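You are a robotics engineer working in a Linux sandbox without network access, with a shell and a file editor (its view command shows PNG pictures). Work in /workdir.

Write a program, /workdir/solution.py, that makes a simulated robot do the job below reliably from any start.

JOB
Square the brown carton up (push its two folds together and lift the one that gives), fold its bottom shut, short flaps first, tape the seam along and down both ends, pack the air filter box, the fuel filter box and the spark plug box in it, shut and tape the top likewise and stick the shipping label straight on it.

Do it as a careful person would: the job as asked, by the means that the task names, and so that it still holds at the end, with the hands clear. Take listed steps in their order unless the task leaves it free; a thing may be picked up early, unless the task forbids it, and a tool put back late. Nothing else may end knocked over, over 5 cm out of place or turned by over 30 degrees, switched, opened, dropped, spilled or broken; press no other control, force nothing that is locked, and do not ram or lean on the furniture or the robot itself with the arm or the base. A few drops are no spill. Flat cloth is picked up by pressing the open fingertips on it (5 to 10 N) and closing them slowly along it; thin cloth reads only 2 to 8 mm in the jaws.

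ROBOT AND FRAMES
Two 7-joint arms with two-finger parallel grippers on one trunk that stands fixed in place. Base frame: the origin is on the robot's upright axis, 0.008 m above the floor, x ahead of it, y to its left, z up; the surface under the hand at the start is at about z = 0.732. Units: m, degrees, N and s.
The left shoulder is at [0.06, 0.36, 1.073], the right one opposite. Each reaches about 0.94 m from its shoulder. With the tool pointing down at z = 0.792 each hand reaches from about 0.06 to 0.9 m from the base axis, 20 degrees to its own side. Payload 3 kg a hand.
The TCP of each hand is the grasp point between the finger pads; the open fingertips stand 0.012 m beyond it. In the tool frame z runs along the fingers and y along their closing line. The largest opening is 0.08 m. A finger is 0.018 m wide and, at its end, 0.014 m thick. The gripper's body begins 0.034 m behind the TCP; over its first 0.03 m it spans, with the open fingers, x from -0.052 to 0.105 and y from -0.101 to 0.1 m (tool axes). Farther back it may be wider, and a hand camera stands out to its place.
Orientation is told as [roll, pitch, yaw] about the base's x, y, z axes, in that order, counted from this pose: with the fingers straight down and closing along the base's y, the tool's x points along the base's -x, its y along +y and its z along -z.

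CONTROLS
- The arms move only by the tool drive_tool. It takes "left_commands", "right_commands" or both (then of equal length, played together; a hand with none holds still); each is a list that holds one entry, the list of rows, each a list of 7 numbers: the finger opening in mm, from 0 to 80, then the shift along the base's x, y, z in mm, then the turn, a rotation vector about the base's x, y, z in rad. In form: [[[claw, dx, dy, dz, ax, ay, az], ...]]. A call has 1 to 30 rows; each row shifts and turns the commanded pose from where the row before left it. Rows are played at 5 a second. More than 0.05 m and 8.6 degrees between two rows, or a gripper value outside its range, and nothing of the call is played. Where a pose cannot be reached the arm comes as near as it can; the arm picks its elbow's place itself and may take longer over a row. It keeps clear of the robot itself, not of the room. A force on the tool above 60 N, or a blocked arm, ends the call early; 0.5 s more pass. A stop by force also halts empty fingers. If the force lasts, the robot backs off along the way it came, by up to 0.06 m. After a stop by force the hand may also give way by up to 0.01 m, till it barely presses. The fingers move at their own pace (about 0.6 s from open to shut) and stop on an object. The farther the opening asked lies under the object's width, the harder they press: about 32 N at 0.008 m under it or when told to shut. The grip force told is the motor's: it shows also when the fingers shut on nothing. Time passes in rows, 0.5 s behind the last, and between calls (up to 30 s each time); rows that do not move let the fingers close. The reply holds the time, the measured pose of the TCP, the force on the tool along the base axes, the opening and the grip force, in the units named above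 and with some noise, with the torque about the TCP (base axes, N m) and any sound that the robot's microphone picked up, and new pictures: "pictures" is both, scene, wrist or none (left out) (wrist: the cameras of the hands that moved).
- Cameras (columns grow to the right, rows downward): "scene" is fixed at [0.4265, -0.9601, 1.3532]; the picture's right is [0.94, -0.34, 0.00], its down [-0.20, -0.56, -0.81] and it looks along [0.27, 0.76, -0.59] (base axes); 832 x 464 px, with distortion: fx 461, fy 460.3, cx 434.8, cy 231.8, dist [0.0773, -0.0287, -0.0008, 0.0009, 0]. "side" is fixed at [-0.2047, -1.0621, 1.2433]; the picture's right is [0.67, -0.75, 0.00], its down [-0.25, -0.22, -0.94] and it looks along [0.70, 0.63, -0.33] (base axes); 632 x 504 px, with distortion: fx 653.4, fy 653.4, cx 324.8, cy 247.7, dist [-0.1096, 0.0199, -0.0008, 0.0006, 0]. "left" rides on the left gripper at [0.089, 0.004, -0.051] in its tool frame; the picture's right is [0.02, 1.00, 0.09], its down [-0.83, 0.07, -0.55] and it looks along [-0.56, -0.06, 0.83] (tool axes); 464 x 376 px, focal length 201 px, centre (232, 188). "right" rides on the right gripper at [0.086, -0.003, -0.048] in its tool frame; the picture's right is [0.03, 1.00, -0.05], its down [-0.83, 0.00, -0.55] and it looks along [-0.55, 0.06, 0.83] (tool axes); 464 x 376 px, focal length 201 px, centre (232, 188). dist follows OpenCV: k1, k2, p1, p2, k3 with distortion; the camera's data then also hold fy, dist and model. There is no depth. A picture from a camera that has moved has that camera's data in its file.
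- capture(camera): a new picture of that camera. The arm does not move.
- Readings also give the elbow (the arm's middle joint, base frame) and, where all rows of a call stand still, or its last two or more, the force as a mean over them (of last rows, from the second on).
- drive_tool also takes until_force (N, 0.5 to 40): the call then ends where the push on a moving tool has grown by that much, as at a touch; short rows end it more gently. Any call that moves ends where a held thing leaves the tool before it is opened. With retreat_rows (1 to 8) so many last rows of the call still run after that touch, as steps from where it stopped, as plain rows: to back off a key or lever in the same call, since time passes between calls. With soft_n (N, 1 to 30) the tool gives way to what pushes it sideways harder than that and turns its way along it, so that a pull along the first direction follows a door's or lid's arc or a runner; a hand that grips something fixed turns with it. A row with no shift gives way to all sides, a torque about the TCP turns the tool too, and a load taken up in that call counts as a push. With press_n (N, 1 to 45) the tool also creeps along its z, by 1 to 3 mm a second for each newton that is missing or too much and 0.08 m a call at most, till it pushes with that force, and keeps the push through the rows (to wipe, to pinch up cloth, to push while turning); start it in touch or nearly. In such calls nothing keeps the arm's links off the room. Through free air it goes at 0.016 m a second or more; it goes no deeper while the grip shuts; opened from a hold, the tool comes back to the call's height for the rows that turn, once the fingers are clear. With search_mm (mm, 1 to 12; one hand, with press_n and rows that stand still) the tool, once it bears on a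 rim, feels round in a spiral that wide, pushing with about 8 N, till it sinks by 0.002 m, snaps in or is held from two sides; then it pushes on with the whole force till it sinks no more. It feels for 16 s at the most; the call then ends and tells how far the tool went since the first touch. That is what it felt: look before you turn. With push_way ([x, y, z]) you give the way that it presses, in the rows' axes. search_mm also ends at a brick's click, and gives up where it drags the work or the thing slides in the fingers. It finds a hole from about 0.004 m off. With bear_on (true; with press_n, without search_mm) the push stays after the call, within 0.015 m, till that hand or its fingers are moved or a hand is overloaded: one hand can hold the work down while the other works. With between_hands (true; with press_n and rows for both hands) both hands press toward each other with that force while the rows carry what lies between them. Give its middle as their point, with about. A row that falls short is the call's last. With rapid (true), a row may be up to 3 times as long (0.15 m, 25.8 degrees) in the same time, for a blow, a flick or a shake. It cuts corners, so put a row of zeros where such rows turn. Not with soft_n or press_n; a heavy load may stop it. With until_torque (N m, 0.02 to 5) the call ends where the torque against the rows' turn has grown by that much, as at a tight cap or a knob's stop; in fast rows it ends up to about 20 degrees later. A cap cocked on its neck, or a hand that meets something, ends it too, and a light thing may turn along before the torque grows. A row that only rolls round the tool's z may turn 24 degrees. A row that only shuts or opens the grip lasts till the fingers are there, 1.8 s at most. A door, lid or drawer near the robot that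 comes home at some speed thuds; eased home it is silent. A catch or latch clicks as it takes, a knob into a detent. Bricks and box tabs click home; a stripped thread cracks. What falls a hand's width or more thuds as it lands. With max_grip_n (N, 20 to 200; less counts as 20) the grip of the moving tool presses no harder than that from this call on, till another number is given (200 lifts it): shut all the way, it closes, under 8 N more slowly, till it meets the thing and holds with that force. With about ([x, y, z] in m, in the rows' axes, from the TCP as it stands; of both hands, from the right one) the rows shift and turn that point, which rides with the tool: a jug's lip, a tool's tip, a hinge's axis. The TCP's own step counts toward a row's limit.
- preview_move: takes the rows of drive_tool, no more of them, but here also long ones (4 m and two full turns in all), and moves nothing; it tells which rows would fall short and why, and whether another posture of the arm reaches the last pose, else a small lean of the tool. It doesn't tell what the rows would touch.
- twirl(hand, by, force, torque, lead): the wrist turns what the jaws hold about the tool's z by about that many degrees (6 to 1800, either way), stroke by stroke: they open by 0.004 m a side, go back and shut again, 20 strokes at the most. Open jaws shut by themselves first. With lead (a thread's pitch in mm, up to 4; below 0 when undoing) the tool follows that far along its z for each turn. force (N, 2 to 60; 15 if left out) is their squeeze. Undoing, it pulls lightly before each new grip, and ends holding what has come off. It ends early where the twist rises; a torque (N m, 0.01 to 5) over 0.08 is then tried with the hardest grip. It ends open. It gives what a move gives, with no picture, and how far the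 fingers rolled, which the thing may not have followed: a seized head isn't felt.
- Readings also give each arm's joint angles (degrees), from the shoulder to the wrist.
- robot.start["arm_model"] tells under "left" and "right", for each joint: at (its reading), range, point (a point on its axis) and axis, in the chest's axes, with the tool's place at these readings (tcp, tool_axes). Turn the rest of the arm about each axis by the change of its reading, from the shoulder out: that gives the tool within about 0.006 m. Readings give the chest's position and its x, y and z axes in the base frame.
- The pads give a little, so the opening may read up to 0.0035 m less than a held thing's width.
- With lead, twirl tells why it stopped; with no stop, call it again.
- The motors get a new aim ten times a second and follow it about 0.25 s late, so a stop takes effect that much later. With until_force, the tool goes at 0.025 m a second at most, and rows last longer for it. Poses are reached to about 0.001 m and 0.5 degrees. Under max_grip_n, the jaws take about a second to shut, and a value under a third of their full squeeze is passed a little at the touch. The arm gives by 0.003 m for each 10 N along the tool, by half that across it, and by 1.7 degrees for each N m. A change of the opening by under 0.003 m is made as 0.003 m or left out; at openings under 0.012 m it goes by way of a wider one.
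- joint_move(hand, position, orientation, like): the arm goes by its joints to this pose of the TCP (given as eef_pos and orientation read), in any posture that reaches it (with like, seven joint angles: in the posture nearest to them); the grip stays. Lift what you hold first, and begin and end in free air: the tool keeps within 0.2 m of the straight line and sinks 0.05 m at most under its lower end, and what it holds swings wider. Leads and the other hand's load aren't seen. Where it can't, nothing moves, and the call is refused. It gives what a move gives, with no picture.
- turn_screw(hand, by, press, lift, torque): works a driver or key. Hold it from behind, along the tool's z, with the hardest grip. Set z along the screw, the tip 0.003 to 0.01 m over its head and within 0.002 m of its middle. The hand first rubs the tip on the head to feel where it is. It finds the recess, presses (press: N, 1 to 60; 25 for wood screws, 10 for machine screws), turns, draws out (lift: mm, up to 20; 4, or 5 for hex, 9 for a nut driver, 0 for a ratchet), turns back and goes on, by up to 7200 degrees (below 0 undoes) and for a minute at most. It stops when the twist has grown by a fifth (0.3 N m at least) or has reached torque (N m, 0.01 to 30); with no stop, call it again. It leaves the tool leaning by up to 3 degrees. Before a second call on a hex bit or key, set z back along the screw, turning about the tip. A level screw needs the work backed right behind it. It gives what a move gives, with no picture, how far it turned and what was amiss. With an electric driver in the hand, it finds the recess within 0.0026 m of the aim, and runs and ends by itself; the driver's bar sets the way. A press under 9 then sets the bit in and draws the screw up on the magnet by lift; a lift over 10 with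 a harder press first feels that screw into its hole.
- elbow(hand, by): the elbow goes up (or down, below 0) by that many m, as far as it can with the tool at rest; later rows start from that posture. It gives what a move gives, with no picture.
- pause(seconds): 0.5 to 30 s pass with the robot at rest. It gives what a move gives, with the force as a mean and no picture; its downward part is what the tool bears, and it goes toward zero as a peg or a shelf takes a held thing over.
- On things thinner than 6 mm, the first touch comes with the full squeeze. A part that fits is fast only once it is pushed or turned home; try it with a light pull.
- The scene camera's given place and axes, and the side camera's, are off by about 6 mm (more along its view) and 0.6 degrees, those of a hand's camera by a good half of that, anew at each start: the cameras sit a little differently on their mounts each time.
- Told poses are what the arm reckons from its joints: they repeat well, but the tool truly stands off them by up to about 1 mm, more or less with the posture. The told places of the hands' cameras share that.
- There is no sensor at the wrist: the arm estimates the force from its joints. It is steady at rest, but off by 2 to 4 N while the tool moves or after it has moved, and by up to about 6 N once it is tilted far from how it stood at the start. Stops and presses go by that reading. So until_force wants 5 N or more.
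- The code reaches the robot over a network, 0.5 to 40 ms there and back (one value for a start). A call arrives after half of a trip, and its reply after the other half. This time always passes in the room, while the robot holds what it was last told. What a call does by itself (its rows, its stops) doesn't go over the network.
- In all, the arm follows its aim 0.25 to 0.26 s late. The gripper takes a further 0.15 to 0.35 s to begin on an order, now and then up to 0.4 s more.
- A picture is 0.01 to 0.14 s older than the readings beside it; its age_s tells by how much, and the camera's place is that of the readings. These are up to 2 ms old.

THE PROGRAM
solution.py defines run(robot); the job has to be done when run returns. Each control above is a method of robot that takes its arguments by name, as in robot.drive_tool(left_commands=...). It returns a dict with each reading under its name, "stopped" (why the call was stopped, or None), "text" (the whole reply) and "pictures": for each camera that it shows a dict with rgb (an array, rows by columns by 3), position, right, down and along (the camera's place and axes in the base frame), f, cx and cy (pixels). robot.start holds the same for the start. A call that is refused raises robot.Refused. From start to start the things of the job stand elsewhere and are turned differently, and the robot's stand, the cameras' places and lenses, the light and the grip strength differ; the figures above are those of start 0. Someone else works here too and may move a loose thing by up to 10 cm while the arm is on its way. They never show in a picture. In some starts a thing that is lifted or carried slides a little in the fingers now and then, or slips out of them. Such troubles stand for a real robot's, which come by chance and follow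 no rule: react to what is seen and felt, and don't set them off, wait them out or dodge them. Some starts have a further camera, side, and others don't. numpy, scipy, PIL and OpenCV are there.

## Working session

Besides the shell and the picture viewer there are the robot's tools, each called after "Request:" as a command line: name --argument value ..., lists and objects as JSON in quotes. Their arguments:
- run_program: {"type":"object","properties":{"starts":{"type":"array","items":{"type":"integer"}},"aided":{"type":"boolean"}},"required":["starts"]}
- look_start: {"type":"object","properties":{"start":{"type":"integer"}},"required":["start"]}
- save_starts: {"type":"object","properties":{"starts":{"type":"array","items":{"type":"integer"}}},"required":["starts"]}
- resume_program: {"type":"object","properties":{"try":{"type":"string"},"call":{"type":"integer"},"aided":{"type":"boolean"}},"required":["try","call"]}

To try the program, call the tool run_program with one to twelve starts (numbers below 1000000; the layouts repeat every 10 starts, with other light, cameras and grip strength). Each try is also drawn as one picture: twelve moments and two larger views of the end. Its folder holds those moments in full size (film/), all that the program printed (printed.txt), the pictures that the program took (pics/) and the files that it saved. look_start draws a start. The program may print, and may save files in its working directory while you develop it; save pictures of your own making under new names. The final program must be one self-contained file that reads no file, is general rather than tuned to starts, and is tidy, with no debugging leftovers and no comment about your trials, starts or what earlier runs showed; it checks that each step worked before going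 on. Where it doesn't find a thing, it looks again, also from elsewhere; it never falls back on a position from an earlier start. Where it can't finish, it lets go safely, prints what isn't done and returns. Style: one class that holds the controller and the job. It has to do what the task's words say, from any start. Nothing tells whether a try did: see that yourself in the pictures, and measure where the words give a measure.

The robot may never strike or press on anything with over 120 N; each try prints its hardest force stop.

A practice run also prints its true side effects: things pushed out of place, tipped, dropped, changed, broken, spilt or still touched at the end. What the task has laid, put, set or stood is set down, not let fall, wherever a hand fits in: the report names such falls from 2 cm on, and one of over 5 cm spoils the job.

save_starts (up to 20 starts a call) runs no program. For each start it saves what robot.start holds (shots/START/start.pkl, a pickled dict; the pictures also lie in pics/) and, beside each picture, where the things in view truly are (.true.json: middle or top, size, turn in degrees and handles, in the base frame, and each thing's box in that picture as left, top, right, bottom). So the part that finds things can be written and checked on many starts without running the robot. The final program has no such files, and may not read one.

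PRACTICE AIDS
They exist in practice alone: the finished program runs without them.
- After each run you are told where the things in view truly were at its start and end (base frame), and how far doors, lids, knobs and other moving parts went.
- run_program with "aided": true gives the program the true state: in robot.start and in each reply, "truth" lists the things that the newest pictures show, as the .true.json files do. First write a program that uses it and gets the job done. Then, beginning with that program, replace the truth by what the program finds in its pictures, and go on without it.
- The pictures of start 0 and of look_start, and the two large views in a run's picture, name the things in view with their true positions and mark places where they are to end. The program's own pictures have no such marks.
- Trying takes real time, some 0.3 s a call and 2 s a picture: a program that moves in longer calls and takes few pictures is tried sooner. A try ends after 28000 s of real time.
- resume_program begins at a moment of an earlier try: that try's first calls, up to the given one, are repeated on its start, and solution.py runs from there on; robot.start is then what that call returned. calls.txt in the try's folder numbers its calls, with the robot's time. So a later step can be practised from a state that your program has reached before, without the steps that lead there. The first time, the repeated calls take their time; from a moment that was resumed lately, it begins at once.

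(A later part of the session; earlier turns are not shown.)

View /workdir/pics/m0.png

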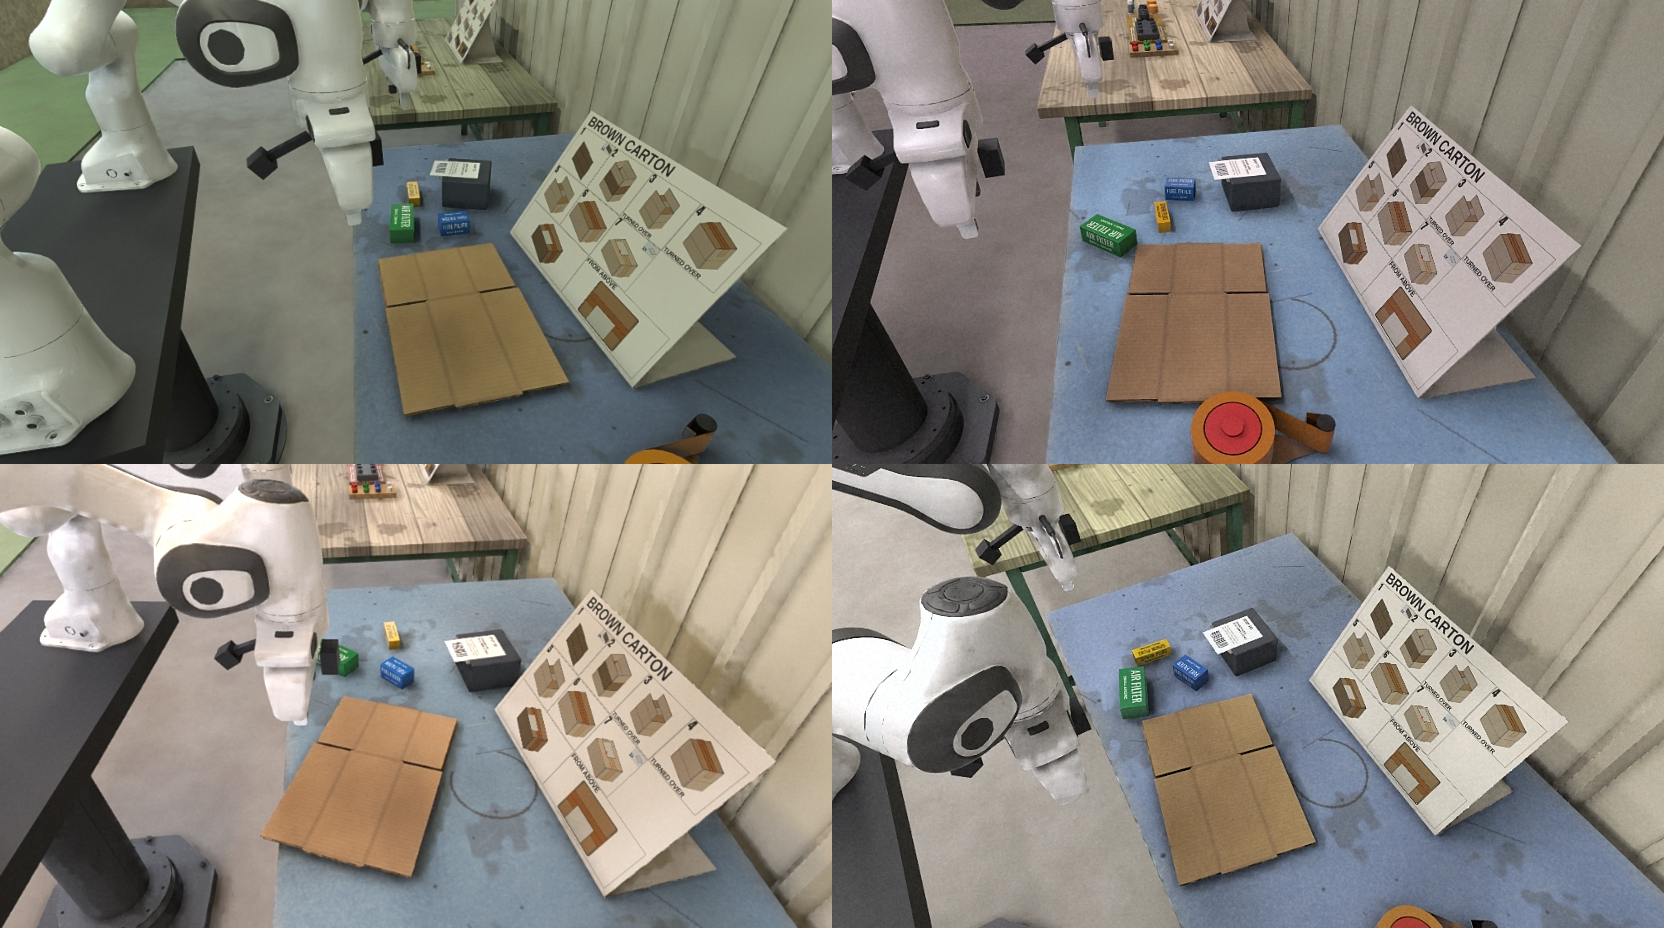

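View /workdir/pics/m4.png

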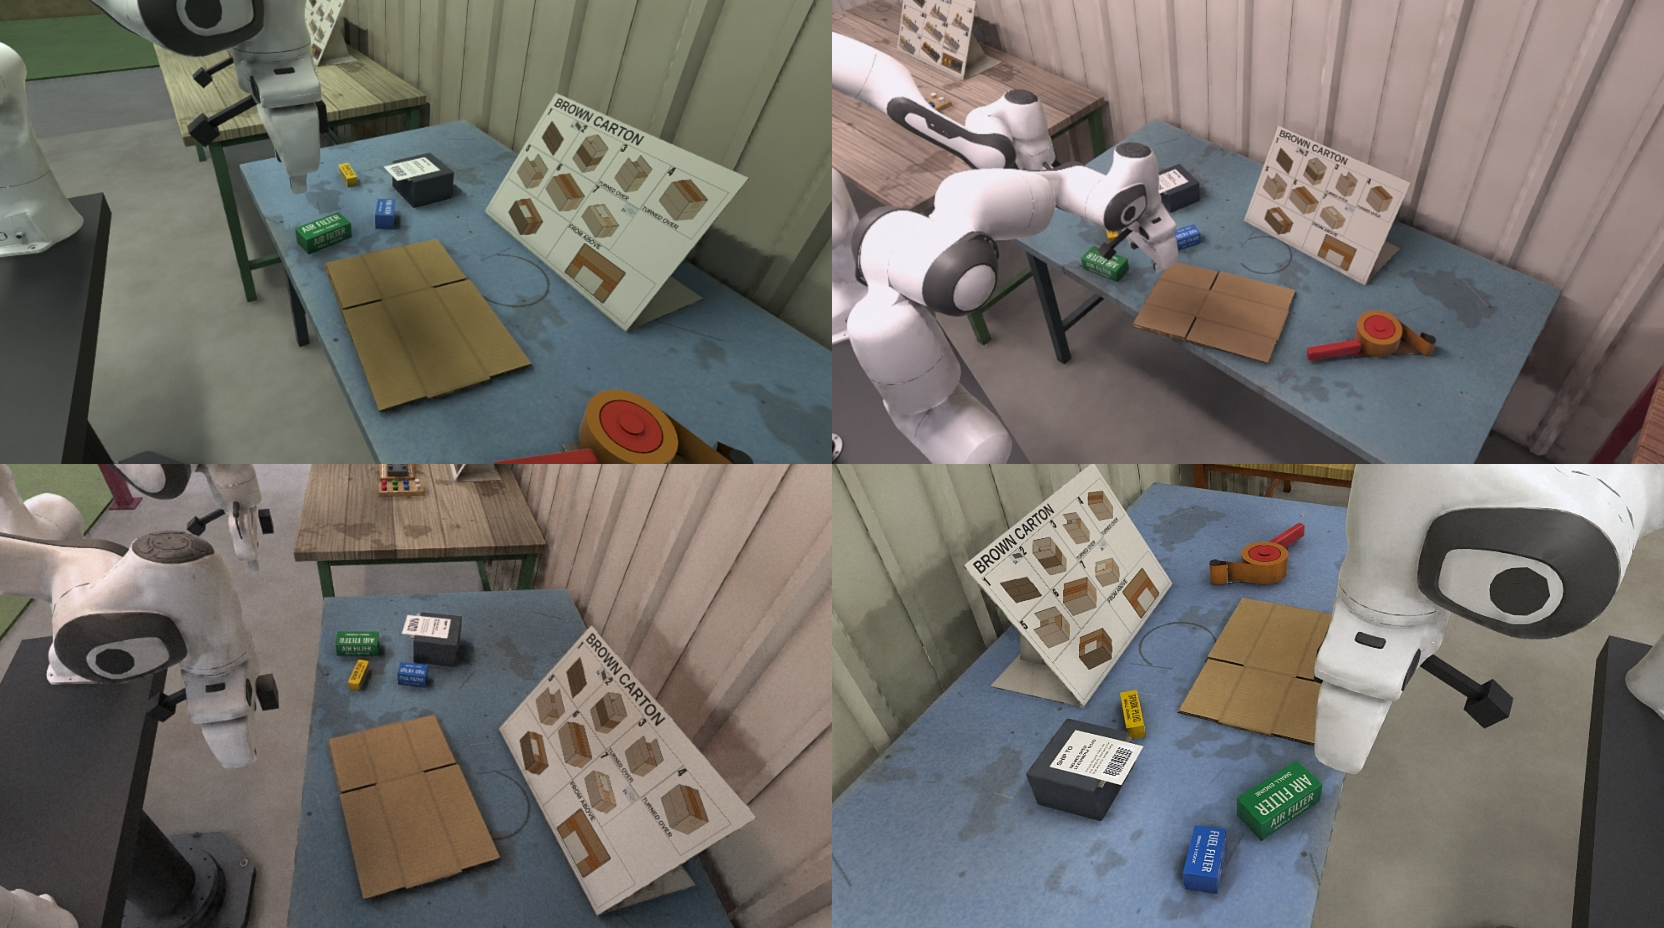

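```bash
cd /workdir; grep -l "tape gun" shots/*/pics/*.true.json; python3 - <<'E'
import json,glob
names=set()
for f in glob.glob('shots/*/pics/*.true.json'):
    for t in json.load(open(f))['things']:
        names.add(t['name'])
        if 'tape' in t['name']: print(f,t)
print(names)
from PIL import Image
ims=[Image.open(f'shots/{s}/pics/000_right.png') for s in range(10)]
W,H=ims[0].size
o=Image.new('RGB',(4*W,3*H))
for j,i in enumerate(ims): o.paste(i,((j%4)*W,(j//4)*H))
o.save('pics/mr.png')
E
```

```text
shots/8/pics/000_left.true.json
shots/8/pics/000_right.true.json
shots/8/pics/000_scene.true.json
shots/8/pics/000_side.true.json
shots/8/pics/000_side.true.json {'name': 'red tape gun', 'centre': [0.668, -0.672, 0.772], 'size': [0.307, 0.125, 0.058], 'yaw': 47.0, 'tilt': 0, 'foot_top_z': [0.743, 0.801], 'handles': [[0.616, -0.752, 0.772]], 'box': [407, 335, 488, 468]}
shots/8/pics/000_scene.true.json {'name': 'red tape gun', 'centre': [0.668, -0.672, 0.772], 'size': [0.307, 0.125, 0.058], 'yaw': 47.0, 'tilt': 0, 'foot_top_z': [0.743, 0.801], 'handles': [[0.616, -0.752, 0.772]], 'box': [426, 346, 511, 471]}
shots/8/pics/000_right.true.json {'name': 'red tape gun', 'centre': [0.668, -0.672, 0.772], 'size': [0.307, 0.125, 0.058], 'yaw': 47.0, 'tilt': 0, 'foot_top_z': [0.743, 0.801], 'handles': [[0.616, -0.752, 0.772]], 'box': [0, 159, 118, 242]}
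shots/8/pics/000_left.true.json {'name': 'red tape gun', 'centre': [0.668, -0.672, 0.772], 'size': [0.307, 0.125, 0.058], 'yaw': 47.0, 'tilt': 0, 'foot_top_z': [0.743, 0.801], 'handles': [[0.616, -0.752, 0.772]], 'box': [0, 261, 10, 280]}
{'brown carton back wall', 'red tape gun', 'brown carton back bottom flap', 'shipping label', 'brown carton inside', 'brown carton right bottom flap', 'brown carton left top flap', 'label feeder', 'spark plug box', 'brown carton', 'brown carton left bottom flap', 'brown carton right top flap', 'fuel filter box', 'brown carton right wall', 'brown carton front top flap', 'brown carton left wall', 'brown carton front bottom flap', 'brown carton back top flap', 'air filter box'}
```

View /workdir/pics/mr.png

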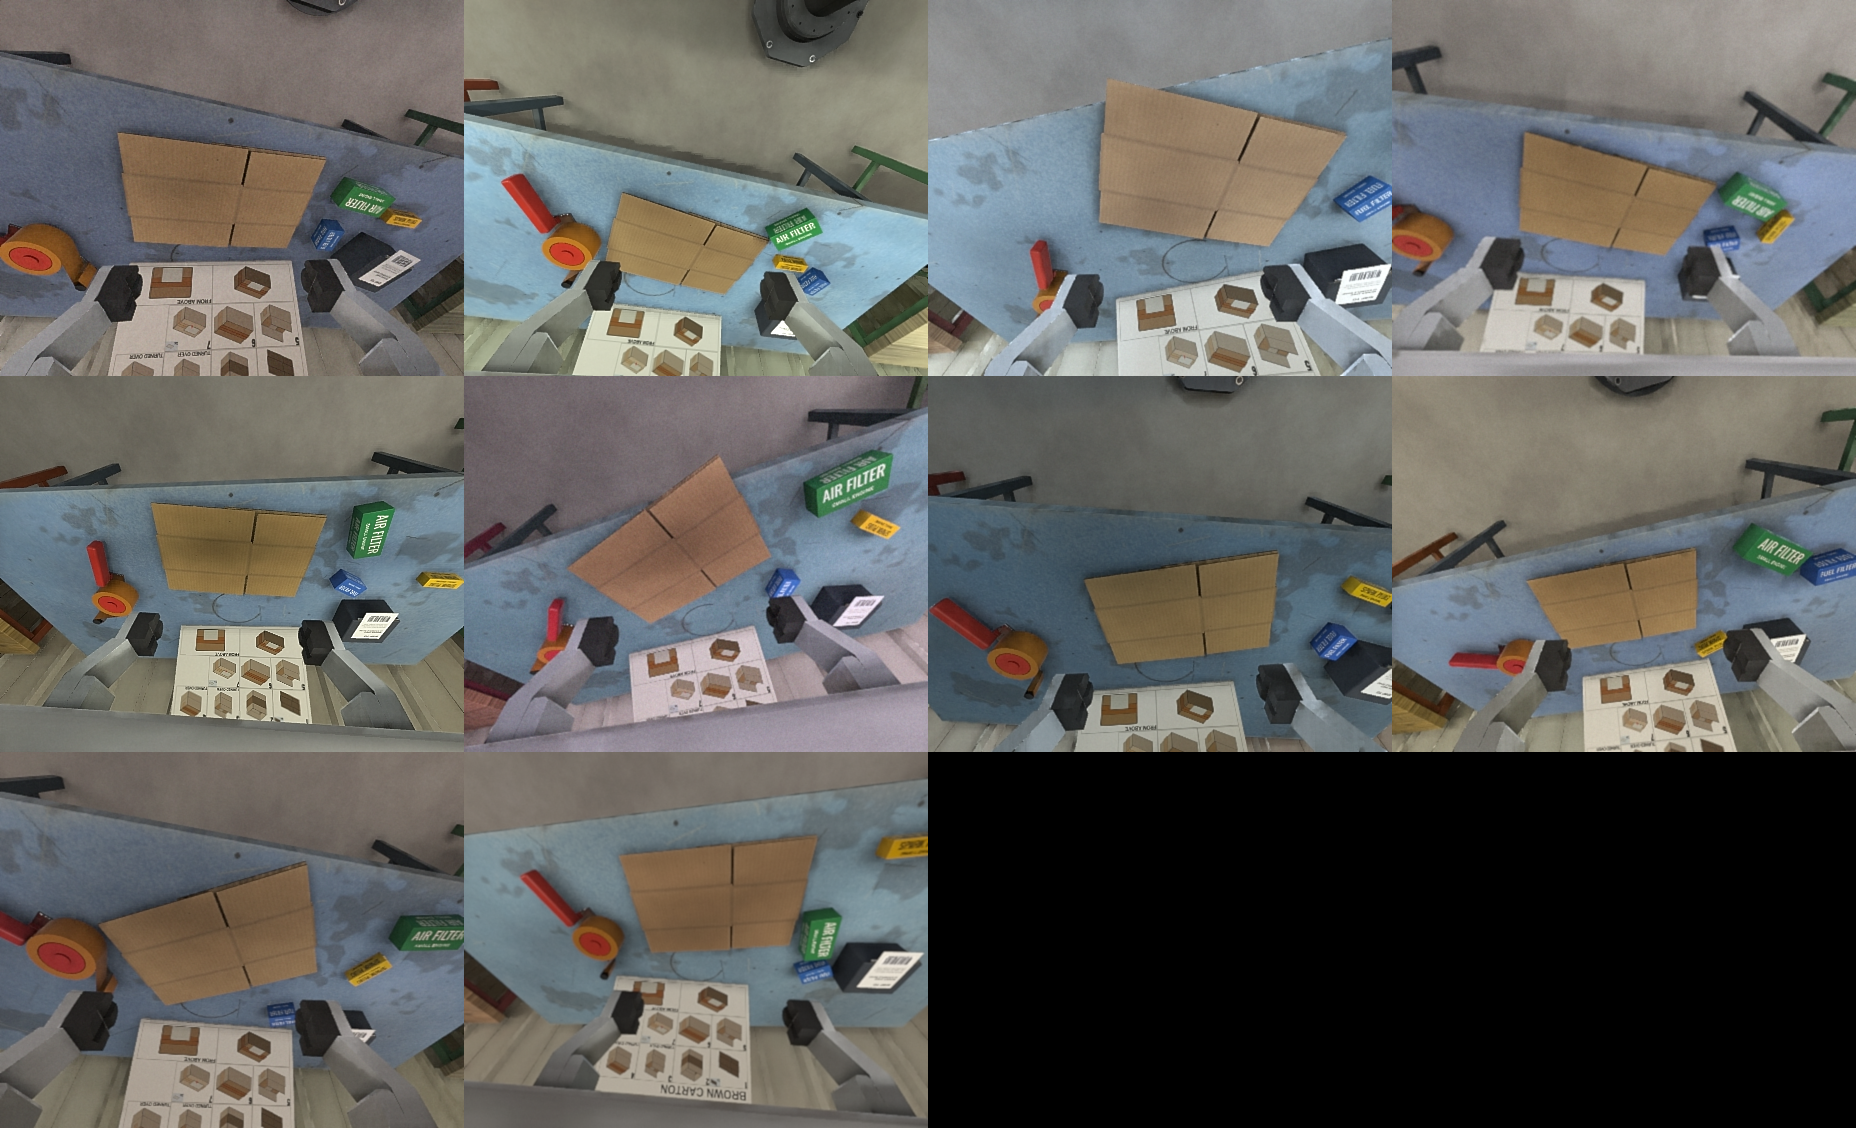

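```bash
mkdir -p /workdir/dev; cd /workdir; cat > dev/lib.py <<'E'
import numpy as np, cv2, pickle, time, os, json
from scipy.spatial.transform import Rotation as Rot
np.set_printoptions(precision=4, suppress=True, linewidth=160)
R0 = np.diag([-1., 1., -1.])
X, Y, Z = np.eye(3)
def unit(v):
    v = np.asarray(v, float); return v / np.linalg.norm(v)
def rot(axis, deg):
    return Rot.from_rotvec(unit(axis) * np.radians(deg)).as_matrix()
def rpy2R(o):
    return Rot.from_euler('xyz', o, degrees=True).as_matrix() @ R0
def R2rpy(R):
    return Rot.from_matrix(R @ R0.T).as_euler('xyz', degrees=True)
def frame(z, x):
    z = unit(z); x = np.asarray(x, float); x = unit(x - z * (x @ z))
    return np.column_stack([x, np.cross(z, x), z])
def rv(R):
    return Rot.from_matrix(R).as_rotvec()
HANDS = ('left', 'right')
class Bot:
    def __init__(s, robot):
        s.r = robot; s.last = robot.start; s.n = 0
        s.cmd = {h: s.pose(h) for h in HANDS}
        s.grip = {h: (s.last[h + '_finger_gap'] * 1000 if s.last[h + '_grasp_force'] < 5 else 0) for h in HANDS}
        s.grip = {h: float(np.clip(g, 0, 80)) for h, g in s.grip.items()}
        s.truth = {}; s.take(s.last)
    def take(s, o):
        s.last = o
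        t = o.get('truth')
        if t:
            if isinstance(t, dict): t = t.get('things', t)
            for a in t: s.truth[a['name']] = a
        return o
    def pose(s, h):
        return np.array(s.last[h + '_eef_pos']), rpy2R(s.last[h + '_orientation'])
    def F(s, h): return np.array(s.last[h + '_ft_force'])
    def show(s, tag=''):
        o = s.last
        print(f"[{s.n}] {tag} t={o['t']} stop={o['stopped']}")
        for h in HANDS:
            print('    ', h, o[h + '_eef_pos'], o[h + '_orientation'], 'F', o[h + '_ft_force'], 'T', o[h + '_ft_torque'], 'gap', o[h + '_finger_gap'], o[h + '_grasp_force'], 'q', o[h + '_joint angles'])
    def go(s, left=None, right=None, step=0.04, ang=8.0, hold=0, **kw):
        """left/right: list of (p, R, grip) waypoints (None keeps)"""
        W = {}
        for h, w in (('left', left), ('right', right)):
            if w is None: continue
            if isinstance(w, tuple): w = [w]
            W[h] = list(w)
        n = max(len(w) for w in W.values())
        rows = {h: [] for h in W}
        cur = {h: (s.cmd[h][0], s.cmd[h][1], s.grip[h]) for h in W}
        for i in range(n):
            seg = {}; k = 1
            for h in W:
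                w = W[h][min(i, len(W[h]) - 1)]
                w = tuple(w) + (None,) * (3 - len(w))
                p = cur[h][0] if w[0] is None else np.asarray(w[0], float)
                R = cur[h][1] if w[1] is None else w[1]
                g = cur[h][2] if w[2] is None else w[2]
                d = p - cur[h][0]; a = rv(R @ cur[h][1].T)
                k = max(k, int(np.ceil(np.linalg.norm(d) / step - 1e-6)), int(np.ceil(np.degrees(np.linalg.norm(a)) / ang - 1e-6)))
                seg[h] = (d, a, g); cur[h] = (p, R, g)
            for h in W:
                d, a, g = seg[h]
                rows[h] += [[float(g)] + list(map(float, d * 1000 / k)) + list(map(float, a / k))] * k
        for h in W: rows[h] += [[float(cur[h][2])] + [0.] * 6] * hold
        N = len(next(iter(rows.values())))
        pics = kw.pop('pictures', None)
        for i in range(0, N, 30):
            args = {h + '_commands': [rows[h][i:i + 30]] for h in W}
            if pics and i + 30 >= N: args['pictures'] = pics
            o = s.take(s.r.drive_tool(**args, **kw)); s.n += 1
            if o['stopped']:
                print('   STOP', o['stopped'])
                for h in W: s.cmd[h] = s.pose(h); s.grip[h] = cur[h][2]
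                return o
        for h in W:
            s.cmd[h] = cur[h][:2]; s.grip[h] = cur[h][2]
        return o
    def jm(s, h, p, R, like=None):
        kw = {} if like is None else {'like': list(map(float, like))}
        o = s.take(s.r.joint_move(hand=h, position=list(map(float, p)), orientation=list(map(float, R2rpy(R))), **kw)); s.n += 1
        s.cmd[h] = s.pose(h)
        return o
    def snap(s, cam, name=None):
        o = s.r.capture(camera=cam); s.n += 1
        t = o.get('truth')
        if t:
            for a in t: s.truth[a['name']] = a
        p = o['pictures'][cam]
        if name: pickle.dump(p, open(name + '.pkl', 'wb'))
        return p
E
cat > dev/e1.py <<'E'
def look_pose(b, h, eye, target, up):
    p0 = b.r.start['pictures'][h]
    P, R = np.array(b.r.start[h + '_eef_pos']), rpy2R(b.r.start[h + '_orientation'])
    Rc = R.T @ np.column_stack([p0['right'], p0['down'], p0['along']]); pc = R.T @ (p0['position'] - P)
    al = unit(np.array(target) - eye); dn = unit(np.array(up) - al * (al @ np.array(up)))
    C = np.column_stack([np.cross(dn, al), dn, al])
    Rt = C @ Rc.T
    u, _, vt = np.linalg.svd(Rt); Rt = u @ vt
    return np.array(eye) - Rt @ pc, Rt
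def run(robot):
    print(os.getcwd(), os.listdir('.'), [a for a in dir(robot) if not a.startswith('_')])
    b = Bot(robot)
    print(robot.start.keys()); print(list(b.truth))
    t0 = time.time()
    o = b.go(right=([0.62, -0.5, 0.98], R0), pictures='wrist'); b.show(); print(o['text']); print(o.keys()); print(time.time() - t0)
    g = b.truth['red tape gun']; print(g)
    c = np.array(g['centre']); a = rot(Z, g['yaw']) @ X; n = np.cross(Z, a)
    for i, (eye, up) in enumerate([(c + [0, 0, 0.2], X), (c + a * 0.08 + [0, 0, 0.16], X), (c - a * 0.03 + [0, 0, 0.16], X), (c + 0.15 * n + [0, 0, 0.13], Z), (c - 0.15 * n + [0, 0, 0.13], Z),(c +a*0.06- 0.16 * n + [0, 0, 0.09], Z)]):
        tg = c if i>2 else eye - Z
        if i==5: tg=c+a*0.06
        b.go(right=look_pose(b, 'right', eye, tg, up)); b.show(); b.snap('right', f'gun{i}')
    b.go(right=([0.62, -0.4, 1.0], R0))
    for i, (eye, tg) in enumerate([([0.78, -0.2, 1.0], [1.0, -0.2, 0.86]), ([0.84, -0.14, 1.0], [1.0, -0.14, 0.9]), ([0.84, -0.28, 1.0], [1.0, -0.28, 0.9]), ([0.8, -0.2, 0.9], [0.96, -0.2, 0.8])]):
        b.go(right=look_pose(b, 'right', np.array(eye), tg, Z)); b.show(); b.snap('right', f'board{i}')
    b.go(right=([0.55, -0.35, 1.0], R0))
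    c = np.array(b.truth['shipping label']['centre'])
    for i, (eye, up) in enumerate([(c + [-0.05, 0, 0.17], X), (c + [-0.17, 0, 0.09], Z), (c + [-0.1, 0.15, 0.06], Z)]):
        b.go(left=look_pose(b, 'left', eye, c, up)); b.show(); b.snap('left', f'label{i}')
    print(time.time() - t0)
E
cat > mk.sh <<'E'
#!/bin/sh
cd /workdir; cat dev/lib.py "$@" > solution.py; python3 -m py_compile solution.py
E
chmod +x mk.sh; ./mk.sh dev/e1.py
```

```text
(no output)
```

Request:
run_program --starts '[4]' --aided true

```text
start 4: the program ran to its end; ended at 35 s after 29 calls; force stops 0; side effects: none; picture: runs/002_start4/film.png
truly, at the start (base frame, m): brown carton middle [0.715, -0.127, 0.746], turned -93.0 degrees; air filter box middle [0.621, 0.074, 0.764], turned 13.0 degrees; brown carton inside top [0.671, -0.124, 0.823], turned -93.0 degrees; fuel filter box middle [0.771, 0.091, 0.764], turned -116.0 degrees; spark plug box middle [0.752, 0.312, 0.758], turned -92.0 degrees; shipping label middle [0.873, 0.174, 0.82], turned -87.0 degrees; brown carton back bottom flap middle [0.619, -0.272, 0.755], turned to 0.0 degrees (shut 90.0, open 0.0); brown carton front bottom flap middle [0.627, -0.122, 0.746], turned to 0.0 degrees (shut 90.0, open 0.0); brown carton left bottom flap middle [0.633, -0.087, 0.753], turned to 0.0 degrees (shut 90.0, open 0.0); brown carton right bottom flap middle [0.621, -0.307, 0.749], turned to -0.0 degrees (shut 90.0, open 0.0); brown carton back wall middle [0.707, -0.276, 0.755], turned to 178.0 degrees (shut 90.0, open 0.0); brown carton left wall middle [0.717, -0.092, 0.753], turned to 2.0 degrees (shut 90.0, open 0.0); brown carton right wall middle [0.705, -0.312, 0.749], turned to 2.0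 degrees (shut 90.0, open 0.0); brown carton back top flap middle [0.796, -0.281, 0.755], turned to 0.0 degrees (shut 90.0, open 0.0); label feeder middle [0.899, 0.175, 0.782], turned -87.0 degrees; brown carton front top flap middle [0.804, -0.132, 0.746], turned to 0.0 degrees (shut 90.0, open 0.0)
truly, at the end (base frame, m): brown carton middle [0.715, -0.127, 0.746], turned -93.0 degrees; air filter box middle [0.621, 0.074, 0.764], turned 13.0 degrees; brown carton inside top [0.671, -0.124, 0.823], turned -93.0 degrees; fuel filter box middle [0.771, 0.091, 0.764], turned -116.0 degrees; spark plug box middle [0.752, 0.312, 0.758], turned -92.0 degrees; shipping label middle [0.873, 0.174, 0.82], turned -87.0 degrees; label feeder middle [0.899, 0.175, 0.782], turned -87.0 degrees; brown carton left wall middle [0.717, -0.092, 0.753], turned to 2.0 degrees (shut 90.0, open 0.0); brown carton left bottom flap middle [0.633, -0.087, 0.753], turned to 0.0 degrees (shut 90.0, open 0.0); brown carton left top flap middle [0.802, -0.096, 0.753], turned to 0.0 degrees (shut 90.0, open 0.0); brown carton back bottom flap middle [0.619, -0.272, 0.755], turned to 0.0 degrees (shut 90.0, open 0.0); brown carton right bottom flap middle [0.621, -0.307, 0.749], turned to -0.0 degrees (shut 90.0, open 0.0); brown carton front bottom flap middle [0.627, -0.122, 0.746], turned to 0.0 degrees (shut 90.0, open 0.0); brown carton front top flap middle [0.804, -0.132, 0.746], turned to 0.0 degrees (shut 90.0, open 0.0)
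truly, parts that move: brown carton back bottom flap turns from 90 (shut) to 0 (open) degrees: 0 at the start, 0 to 0 on the way, 0 at the end; brown carton front bottom flap turns from 90 (shut) to 0 (open) degrees: 0 at the start, 0 to 0 on the way, 0 at the end; brown carton left bottom flap turns from 90 (shut) to 0 (open) degrees: 0 at the start, 0 to 0 on the way, 0 at the end; brown carton right bottom flap turns from 90 (shut) to 0 (open) degrees: -0 at the start, -0 to -0 on the way, -0 at the end; brown carton back wall turns from 90 (shut) to 0 (open) degrees: 178 at the start, 178 to 178 on the way, 178 at the end; brown carton left wall turns from 90 (shut) to 0 (open) degrees: 2 at the start, 2 to 2 on the way, 2 at the end; brown carton right wall turns from 90 (shut) to 0 (open) degrees: 2 at the start, 2 to 2 on the way, 2 at the end; brown carton back top flap turns from 90 (shut) to 0 (open) degrees: 0 at the start, 0 to 0 on the way, 0 at the end
345] [2.3, -38.6, 75.4] F [-0.8, -0.7, 0.6] T [0.13, -0.14, 0.05] gap 0.0799 0.0 q [-53.4, 40.3, 32.1, 90.4, 18.8, 66.0, -111.6]
[15]  t=21.5 stop=None
     left [0.5447, 0.1945, 1.0181] [0.0, 0.0, 0.0] F [-1.4, 0.1, 0.3] T [0.11, -0.06, 0.09] gap 0.0799 0.1 q [13.8, -2.5, 5.0, 129.8, 0.2, 52.6, 18.6]
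     right [0.7023, -0.1643, 1.0654] [2.3, -35.4, -0.7] F [-1.4, 1.6, 0.4] T [0.06, -0.12, 0.01] gap 0.0799 0.1 q [-90.4, -37.7, 102.9, 115.8, 55.5, 27.8, -17.1]
[17]  t=22.7 stop=None
     left [0.5448, 0.1948, 1.018] [0.0, 0.0, 0.0] F [0.2, 0.4, 0.2] T [0.07, 0.03, 0.19] gap 0.0799 0.0 q [13.8, -2.4, 5.0, 129.8, 0.2, 52.6, 18.6]
     right [0.7629, -0.1045, 1.0659] [2.1, -35.8, -0.6] F [-1.0, 0.4, 0.0] T [0.13, 0.06, 0.08] gap 0.0799 0.1 q [-102.2, -47.5, 110.5, 98.0, 54.8, 34.1, -8.9]
[19]  t=24.0 stop=None
     left [0.5449, 0.1947, 1.0179] [0.0, 0.0, 0.0] F [0.0, 0.9, 0.8] T [-0.17, 0.01, 0.18] gap 0.0799 0.1 q [13.8, -2.4, 5.0, 129.7, 0.2, 52.7, 18.6]
     right [0.7625, -0.2442, 1.0659] [2.3, -36.0, -0.3] F [0.5, 0.5, 0.8] T [0.17, 0.19, 0.0] gap 0.0799 0.0 q [-108.9, -37.9, 111.4, 107.3, 59.5, 29.9, -27.6]
[21]  t=25.4 stop=None
     left [0.545, 0.1945, 1.0179] [0.0, 0.0, 0.0] F [-0.9, 0.6, 0.3] T [-0.1, -0.04, 0.12] gap 0.0799 0.1 q [13.8, -2.4, 5.0, 129.8, 0.2, 52.7, 18.6]
     right [0.7228, -0.1654, 0.9652] [2.1, -36.1, -0.5] F [-1.6, 0.6, 0.4] T [0.09, -0.03, 0.16] gap 0.0799 0.1 q [-104.8, -43.2, 120.9, 112.3, 69.4, 18.7, -27.6]
[24]  t=30.5 stop=None
     left [0.8031, 0.1743, 0.9465] [0.3, 9.7, -0.3] F [0.1, -0.1, 0.7] T [0.09, 0.09, 0.32] gap 0.0799 0.1 q [12.6, 67.1, 3.1, 28.4, -0.8, 94.0, 13.7]
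     right [0.3689, -0.3094, 1.0819] [-1.3, -16.2, 0.9] F [-0.3, -0.1, -1.2] T [0.14, 0.02, 0.04] gap 0.0799 0.0 q [-30.8, -69.1, 38.2, 164.3, 40.9, 66.3, -23.2]
[26]  t=32.8 stop=None
     left [0.7094, 0.1742, 0.9422] [0.3, -35.9, -0.2] F [-1.9, 2.2, 0.6] T [-0.32, -0.05, 0.23] gap 0.0799 0.0 q [34.9, 24.4, -22.2, 120.5, -29.0, 2.5, 45.7]
     right [0.3689, -0.3092, 1.0819] [-1.3, -16.2, 0.9] F [0.8, 0.5, 0.1] T [0.06, 0.17, 0.06] gap 0.0799 0.1 q [-30.8, -69.1, 38.2, 164.2, 40.9, 66.3, -23.2]
[28]  t=34.9 stop=None
     left [0.7265, 0.2444, 0.929] [1.1, -45.3, -57.4] F [1.5, 0.0, 1.8] T [0.2, 0.05, 0.35] gap 0.0799 0.0 q [-58.9, 62.1, 67.6, 115.1, -43.9, 16.6, -34.7]
     right [0.3689, -0.3093, 1.0819] [-1.3, -16.2, 0.9] F [0.3, -0.1, -1.4] T [0.13, 0.08, 0.05] gap 0.0799 0.1 q [-30.8, -69.1, 38.1, 164.3, 40.9, 66.3, -23.2]
21.994640350341797
```

```bash
cd /workdir; ls -R runs | head -70; head -c 6000 runs/002_start4/printed.txt; head -20 runs/002_start4/calls.txt | cut -c1-200
```

```text
runs:
002_start4

runs/002_start4:
board0.pkl
board1.pkl
board2.pkl
board3.pkl
calls.txt
film
film.png
gun0.pkl
gun1.pkl
gun2.pkl
gun3.pkl
gun4.pkl
gun5.pkl
label0.pkl
label1.pkl
label2.pkl
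pics
printed.txt
solution.py

runs/002_start4/film:
00_0s.png
01_5s.png
02_5s.png
03_15s.png
04_15s.png
05_22s.png
06_22s.png
07_28s.png
08_28s.png
09_35s.png
10_35s.png
11_35s.png

runs/002_start4/pics:
000_left.json
000_left.png
000_right.json
000_right.png
000_scene.json
000_scene.png
000_side.json
000_side.png
001_right.json
001_right.png
003_right.json
003_right.png
006_right.json
006_right.png
008_right.json
008_right.png
010_right.json
010_right.png
013_right.json
013_right.png
015_right.json
015_right.png
019_right.json
019_right.png
021_right.json
021_right.png
023_right.json
023_right.png
025_right.json
025_right.png
029_left.json
/workdir/runs/002_start4 ['.link', 'solution.py', 'printed.txt', 'pics'] ['Refused', 'start']
dict_keys(['stopped', 'text', 't', 'left_eef_pos', 'left_orientation', 'left_ft_force', 'left_ft_torque', 'left_finger_gap', 'left_grasp_force', 'left_joint angles', 'left_elbow', 'right_eef_pos', 'right_orientation', 'right_ft_force', 'right_ft_torque', 'right_finger_gap', 'right_grasp_force', 'right_joint angles', 'right_elbow', 'chest position', 'chest axes', 'truth', 'pictures', 'arm_model'])
['brown carton', 'air filter box', 'brown carton inside', 'fuel filter box', 'spark plug box', 'shipping label', 'brown carton back bottom flap', 'brown carton front bottom flap', 'brown carton left bottom flap', 'brown carton right bottom flap', 'brown carton back wall', 'brown carton left wall', 'brown carton right wall', 'brown carton back top flap', 'label feeder', 'brown carton front top flap']
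[1]  t=2.4 stop=None
     left [0.5447, 0.195, 1.0179] [0.0, 0.0, 0.0] F [0.0, 0.4, 0.7] T [-0.05, 0.03, 0.07] gap 0.0799 0.1 q [13.8, -2.5, 5.0, 129.8, 0.2, 52.7, 18.6]
     right [0.6197, -0.4997, 0.98] [0.1, 0.0, 0.1] F [-0.4, -0.1, -0.8] T [0.03, 0.06, -0.02] gap 0.0799 0.0 q [-3.5, 11.1, -10.9, 118.6, 2.8, 50.6, -16.1]
t: 2.4
left_eef_pos: [0.5447, 0.195, 1.0179]
left_orientation: [0.0, 0.0, 0.0]
left_ft_force: [0.0, 0.4, 0.7]
left_ft_torque: [-0.05, 0.03, 0.07]
left_finger_gap: 0.0799
left_grasp_force: 0.1
left_joint angles: [13.8, -2.5, 5.0, 129.8, 0.2, 52.7, 18.6]
left_elbow: [0.1248, 0.3371, 1.3921]
right_eef_pos: [0.6197, -0.4997, 0.98]
right_orientation: [0.1, 0.0, 0.1]
right_ft_force: [-0.4, -0.1, -0.8]
right_ft_torque: [0.03, 0.06, -0.02]
right_finger_gap: 0.0799
right_grasp_force: 0.0
right_joint angles: [-3.5, 11.1, -10.9, 118.6, 2.8, 50.6, -16.1]
right_elbow: [0.1991, -0.3839, 1.3671]
right joints allow a turn about the tool's z of: [140.0, -190.0]
chest position: [-0.0004, 0.0004, 1.0731]
chest axes: [[1.0, 0.0, 0.0002], [0.0, 1.0, -0.0003], [-0.0002, 0.0003, 1.0]]
dict_keys(['stopped', 'text', 't', 'left_eef_pos', 'left_orientation', 'left_ft_force', 'left_ft_torque', 'left_finger_gap', 'left_grasp_force', 'left_joint angles', 'left_elbow', 'right_eef_pos', 'right_orientation', 'right_ft_force', 'right_ft_torque', 'right_finger_gap', 'right_grasp_force', 'right_joint angles', 'right_elbow', "right joints allow a turn about the tool's z of", 'chest position', 'chest axes', 'truth', 'pictures'])
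1.379138708114624
{'name': 'red tape gun', 'centre': [0.821, -0.548, 0.774], 'size': [0.307, 0.125, 0.058], 'yaw': -14.0, 'tilt': 0, 'foot_top_z': [0.745, 0.803], 'handles': [[0.727, -0.542, 0.774]]}
[2]  t=4.5 stop=None
     left [0.545, 0.1946, 1.0178] [0.0, 0.0, 0.0] F [-1.2, -0.1, 1.2] T [-0.11, 0.11, 0.3] gap 0.0799 0.0 q [13.8, -2.4, 5.0, 129.8, 0.2, 52.7, 18.6]
     right [0.7594, -0.5305, 0.9198] [1.8, 22.1, -0.5] F [0.0, -1.5, -2.3] T [0.07, 0.11, -0.21] gap 0.0799 0.0 q [-10.6, 70.2, -8.2, 26.0, 4.3, 105.9, -13.6]
[4]  t=5.3 stop=None
     left [0.5449, 0.1947, 1.0179] [0.0, 0.0, 0.0] F [-1.3, -0.1, 1.3] T [-0.1, 0.11, 0.3] gap 0.0799 0.0 q [13.8, -2.4, 5.0, 129.8, 0.2, 52.7, 18.6]
     right [0.7597, -0.5304, 0.919] [1.8, 22.1, -0.5] F [-0.3, -0.8, -2.7] T [-0.03, 0.18, -0.21] gap 0.0799 0.0 q [-10.6, 70.4, -8.3, 25.8, 4.3, 105.9, -13.6]
[6]  t=6.9 stop=None
     left [0.5453, 0.1947, 1.0177] [0.0, 0.0, 0.0] F [-1.5, 0.3, 0.7] T [-0.1, 0.05, 0.26] gap 0.0799 0.1 q [13.8, -2.4, 4.9, 129.7, 0.3, 52.7, 18.6]
     right [0.6531, -0.5033, 0.9194] [1.7, 21.9, -0.4] F [0.1, -1.8, -1.8] T [0.2, 0.06, -0.05] gap 0.0799 0.0 q [-7.0, 33.2, -6.9, 91.4, 0.6, 77.3, -13.1]
[8]  t=10.2 stop=None
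     left [0.545, 0.1946, 1.0179] [0.0, 0.0, 0.0] F [-0.4, -0.2, 0.7] T [-0.09, -0.02, 0.19] gap 0.0799 0.1 q [13.8, -2.4, 5.0, 129.8, 0.2, 52.7, 18.6]
     right [0.6473, -0.4578, 0.9544] [2.3, -26.9, -104.6] F [0.2, -0.4, -2.5] T [-0.11, 0.21, -0.08] gap 0.0799 0.1 q [24.1, 20.3, -29.1, 114.0, -21.7, 53.0, 114.2]
[10]  t=15.4 stop=None
     left [0.5449, 0.1948, 1.018] [0.0, 0.0, 0.0] F [0.4, -0.5, -0.3] T [0.05, 0.3, 0.19] gap 0.0799 0.0 q [13.8, -2.5, 5.0, 129.8, 0.2, 52.7, 18.6]
     right [0.6334, -0.557, 0.9548] [2.0, -26.9, 75.8] F [-2.6, -0.9, -0.4] T [0.12, -0.24, -0.06] gap 0.0799 0.1 q [-52.3, 24.3, 29.6, 107.9, 16.9, 58.8, -110.3]
[12]  t=16.5 stop=None
     left [0.5451, 0.1945, 1.0179] [0.0, 0.0, 0.0] F [-0.2, -0.8, 0.8] T [0.14, 0.16, 0.15] gap 0.0799 0.0 q [13.8, -2.4, 5.0, 129.8, 0.2, 52.7, 18.6]
     right [0.6899, -0.5759, 0.9345] [2.3, -38.6, 75.4] F [-0.8, -0.7, 0.6] T [0.13, -0.14, 0.05] gap 0.0799 0.0 q [-53.4, 40.3, 32.1, 90.4, 18.8, 66.0, -111.6]
[15]  t=21.5 stop=None
     left [0.5447, 0.1945, 1.0181] [0.0, 0.0, 0.0] F [-1.4, 0.1, 0.3] T [0.11, -0.06, 0.09] gap 0.0799 0.1 q [13.8, -2.5, 5.0, 129.8, 0.2, 52.6, 18.6]
     right [0.7023, -0.1643, 1.0654] [2.3, -35.4, -0.7] F [-1.4, 1.6, 0.4] T [0.06, -0.12, 0.01] gap 0.0799 0.1 q [-90.4, -37.7, 102.9, 115.8, 55.5, 27.8, -17.1]
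[17]  t=22.7 stop=None
     left [0.5448, 0.1948, 1.018] [0.0, 0.0, 0.0] F [0.2, 0.4, 0.2] T [0.07, 0.03, 0.19] gap 0.0799 0.0 q [13.8, -2.4, 5.0, 129.8, 0.2, 52.6, 18.6]
     right [0.7629, -0.1045, 1.0659] [2.1, -35.8, -0.6] F [-1.0, 0.4, 0.0] T [0.13, 0.06, 0.08] gap 0.0799 0.1 q [-102.2, -47.5, 110.5, 98.0, 54.8, 34.1, -8.9]
[19]  t=24.0 stop=None
     left [0.5449, 0.1947, 1.0179] [0.0, 0.0, 0.0] F [0.0, 0.9, 0.8] T [-0.17, 0.01, 0.18] gap 0.0799 0.1 q [13.8, -2.4, 5.0, 129.7, 0.2, 52.7, 18.6]
     right [0.7625, -0.2442, 1.0659] [2.3, -36.0, -0.3] F [0.5, 0.5, 0.8] T [0.17, 0.19, 0.0] gap 0.0799 0.0 q [-108.9, -37.9, 111.4, 107.3, 59.5, 29.9, -27.6]
[21]  t=25.4 stop=None
     left [0.545, 0.1945, 1.0179] [0.0, 0.0, 0.0] F [-0.9, 0.6, 0.3] T [-0.1, -0.04, 0.12] gap 0.0799 0.1 q [13.8, -2.4, 5.0, 129.8, 0.2, 52.7, 18.6]
     right [0.7228, -0.1654, 0.9652] [2.1, -36.1, -0.5] F [-1.6, 0.6, 0.4] T [0.09, -0.03, 0.16] gap 0.0799 0.1 q [-104.8, -43.2, 120.9, 112.3, 69.4, 18.7, -27.6]
[24]  t=30.5 stop=None
     left 1 2.4 s drive_tool
2 4.5 s drive_tool
3 4.5 s capture
4 5.3 s drive_tool
5 5.3 s capture
6 6.9 s drive_tool
7 6.9 s capture
8 10.2 s drive_tool
9 10.3 s capture
10 15.4 s drive_tool
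11 15.4 s capture
12 16.5 s drive_tool
13 16.5 s capture
14 19.2 s drive_tool
15 21.5 s drive_tool
16 21.6 s capture
17 22.7 s drive_tool
18 22.7 s capture
19 24.0 s drive_tool
20 24.1 s capture
```

```bash
cd /workdir; cat > mont.py <<'E'
#!/usr/bin/env python3
# usage: mont.py out cols scale files...   (pkl or png; file:x0,y0,x1,y1 crops)
import sys,pickle,numpy as np,cv2
from PIL import Image,ImageDraw
out,cols,sc=sys.argv[1],int(sys.argv[2]),float(sys.argv[3])
ims=[]
for f in sys.argv[4:]:
    crop=None
    if ':' in f: f,c=f.split(':'); crop=tuple(map(int,c.split(',')))
    im=Image.fromarray(pickle.load(open(f,'rb'))['rgb']) if f.endswith('pkl') else Image.open(f).convert('RGB')
    if crop: im=im.crop(crop)
    if sc<0: im=im.rotate(180)
    im=im.resize((int(im.size[0]*abs(sc)),int(im.size[1]*abs(sc))),Image.LANCZOS)
    ImageDraw.Draw(im).text((3,3),'/'.join(f.split('/')[-2:])[-34:],fill=(255,255,0))
    ims.append(im)
W=max(i.size[0] for i in ims);H=max(i.size[1] for i in ims)
o=Image.new('RGB',(cols*W,-(-len(ims)//cols)*H))
for j,i in enumerate(ims): o.paste(i,((j%cols)*W,(j//cols)*H))
o.save('/workdir/pics/'+out+'.png'); print(o.size)
E
chmod +x mont.py; R=runs/002_start4; ./mont.py a 2 -2 $R/board[0-3].pkl;  ./mont.py b 3 -1.4 $R/gun?.pkl $R/label?.pkl
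```

```text
(1856, 1504)
(1947, 1578)
```

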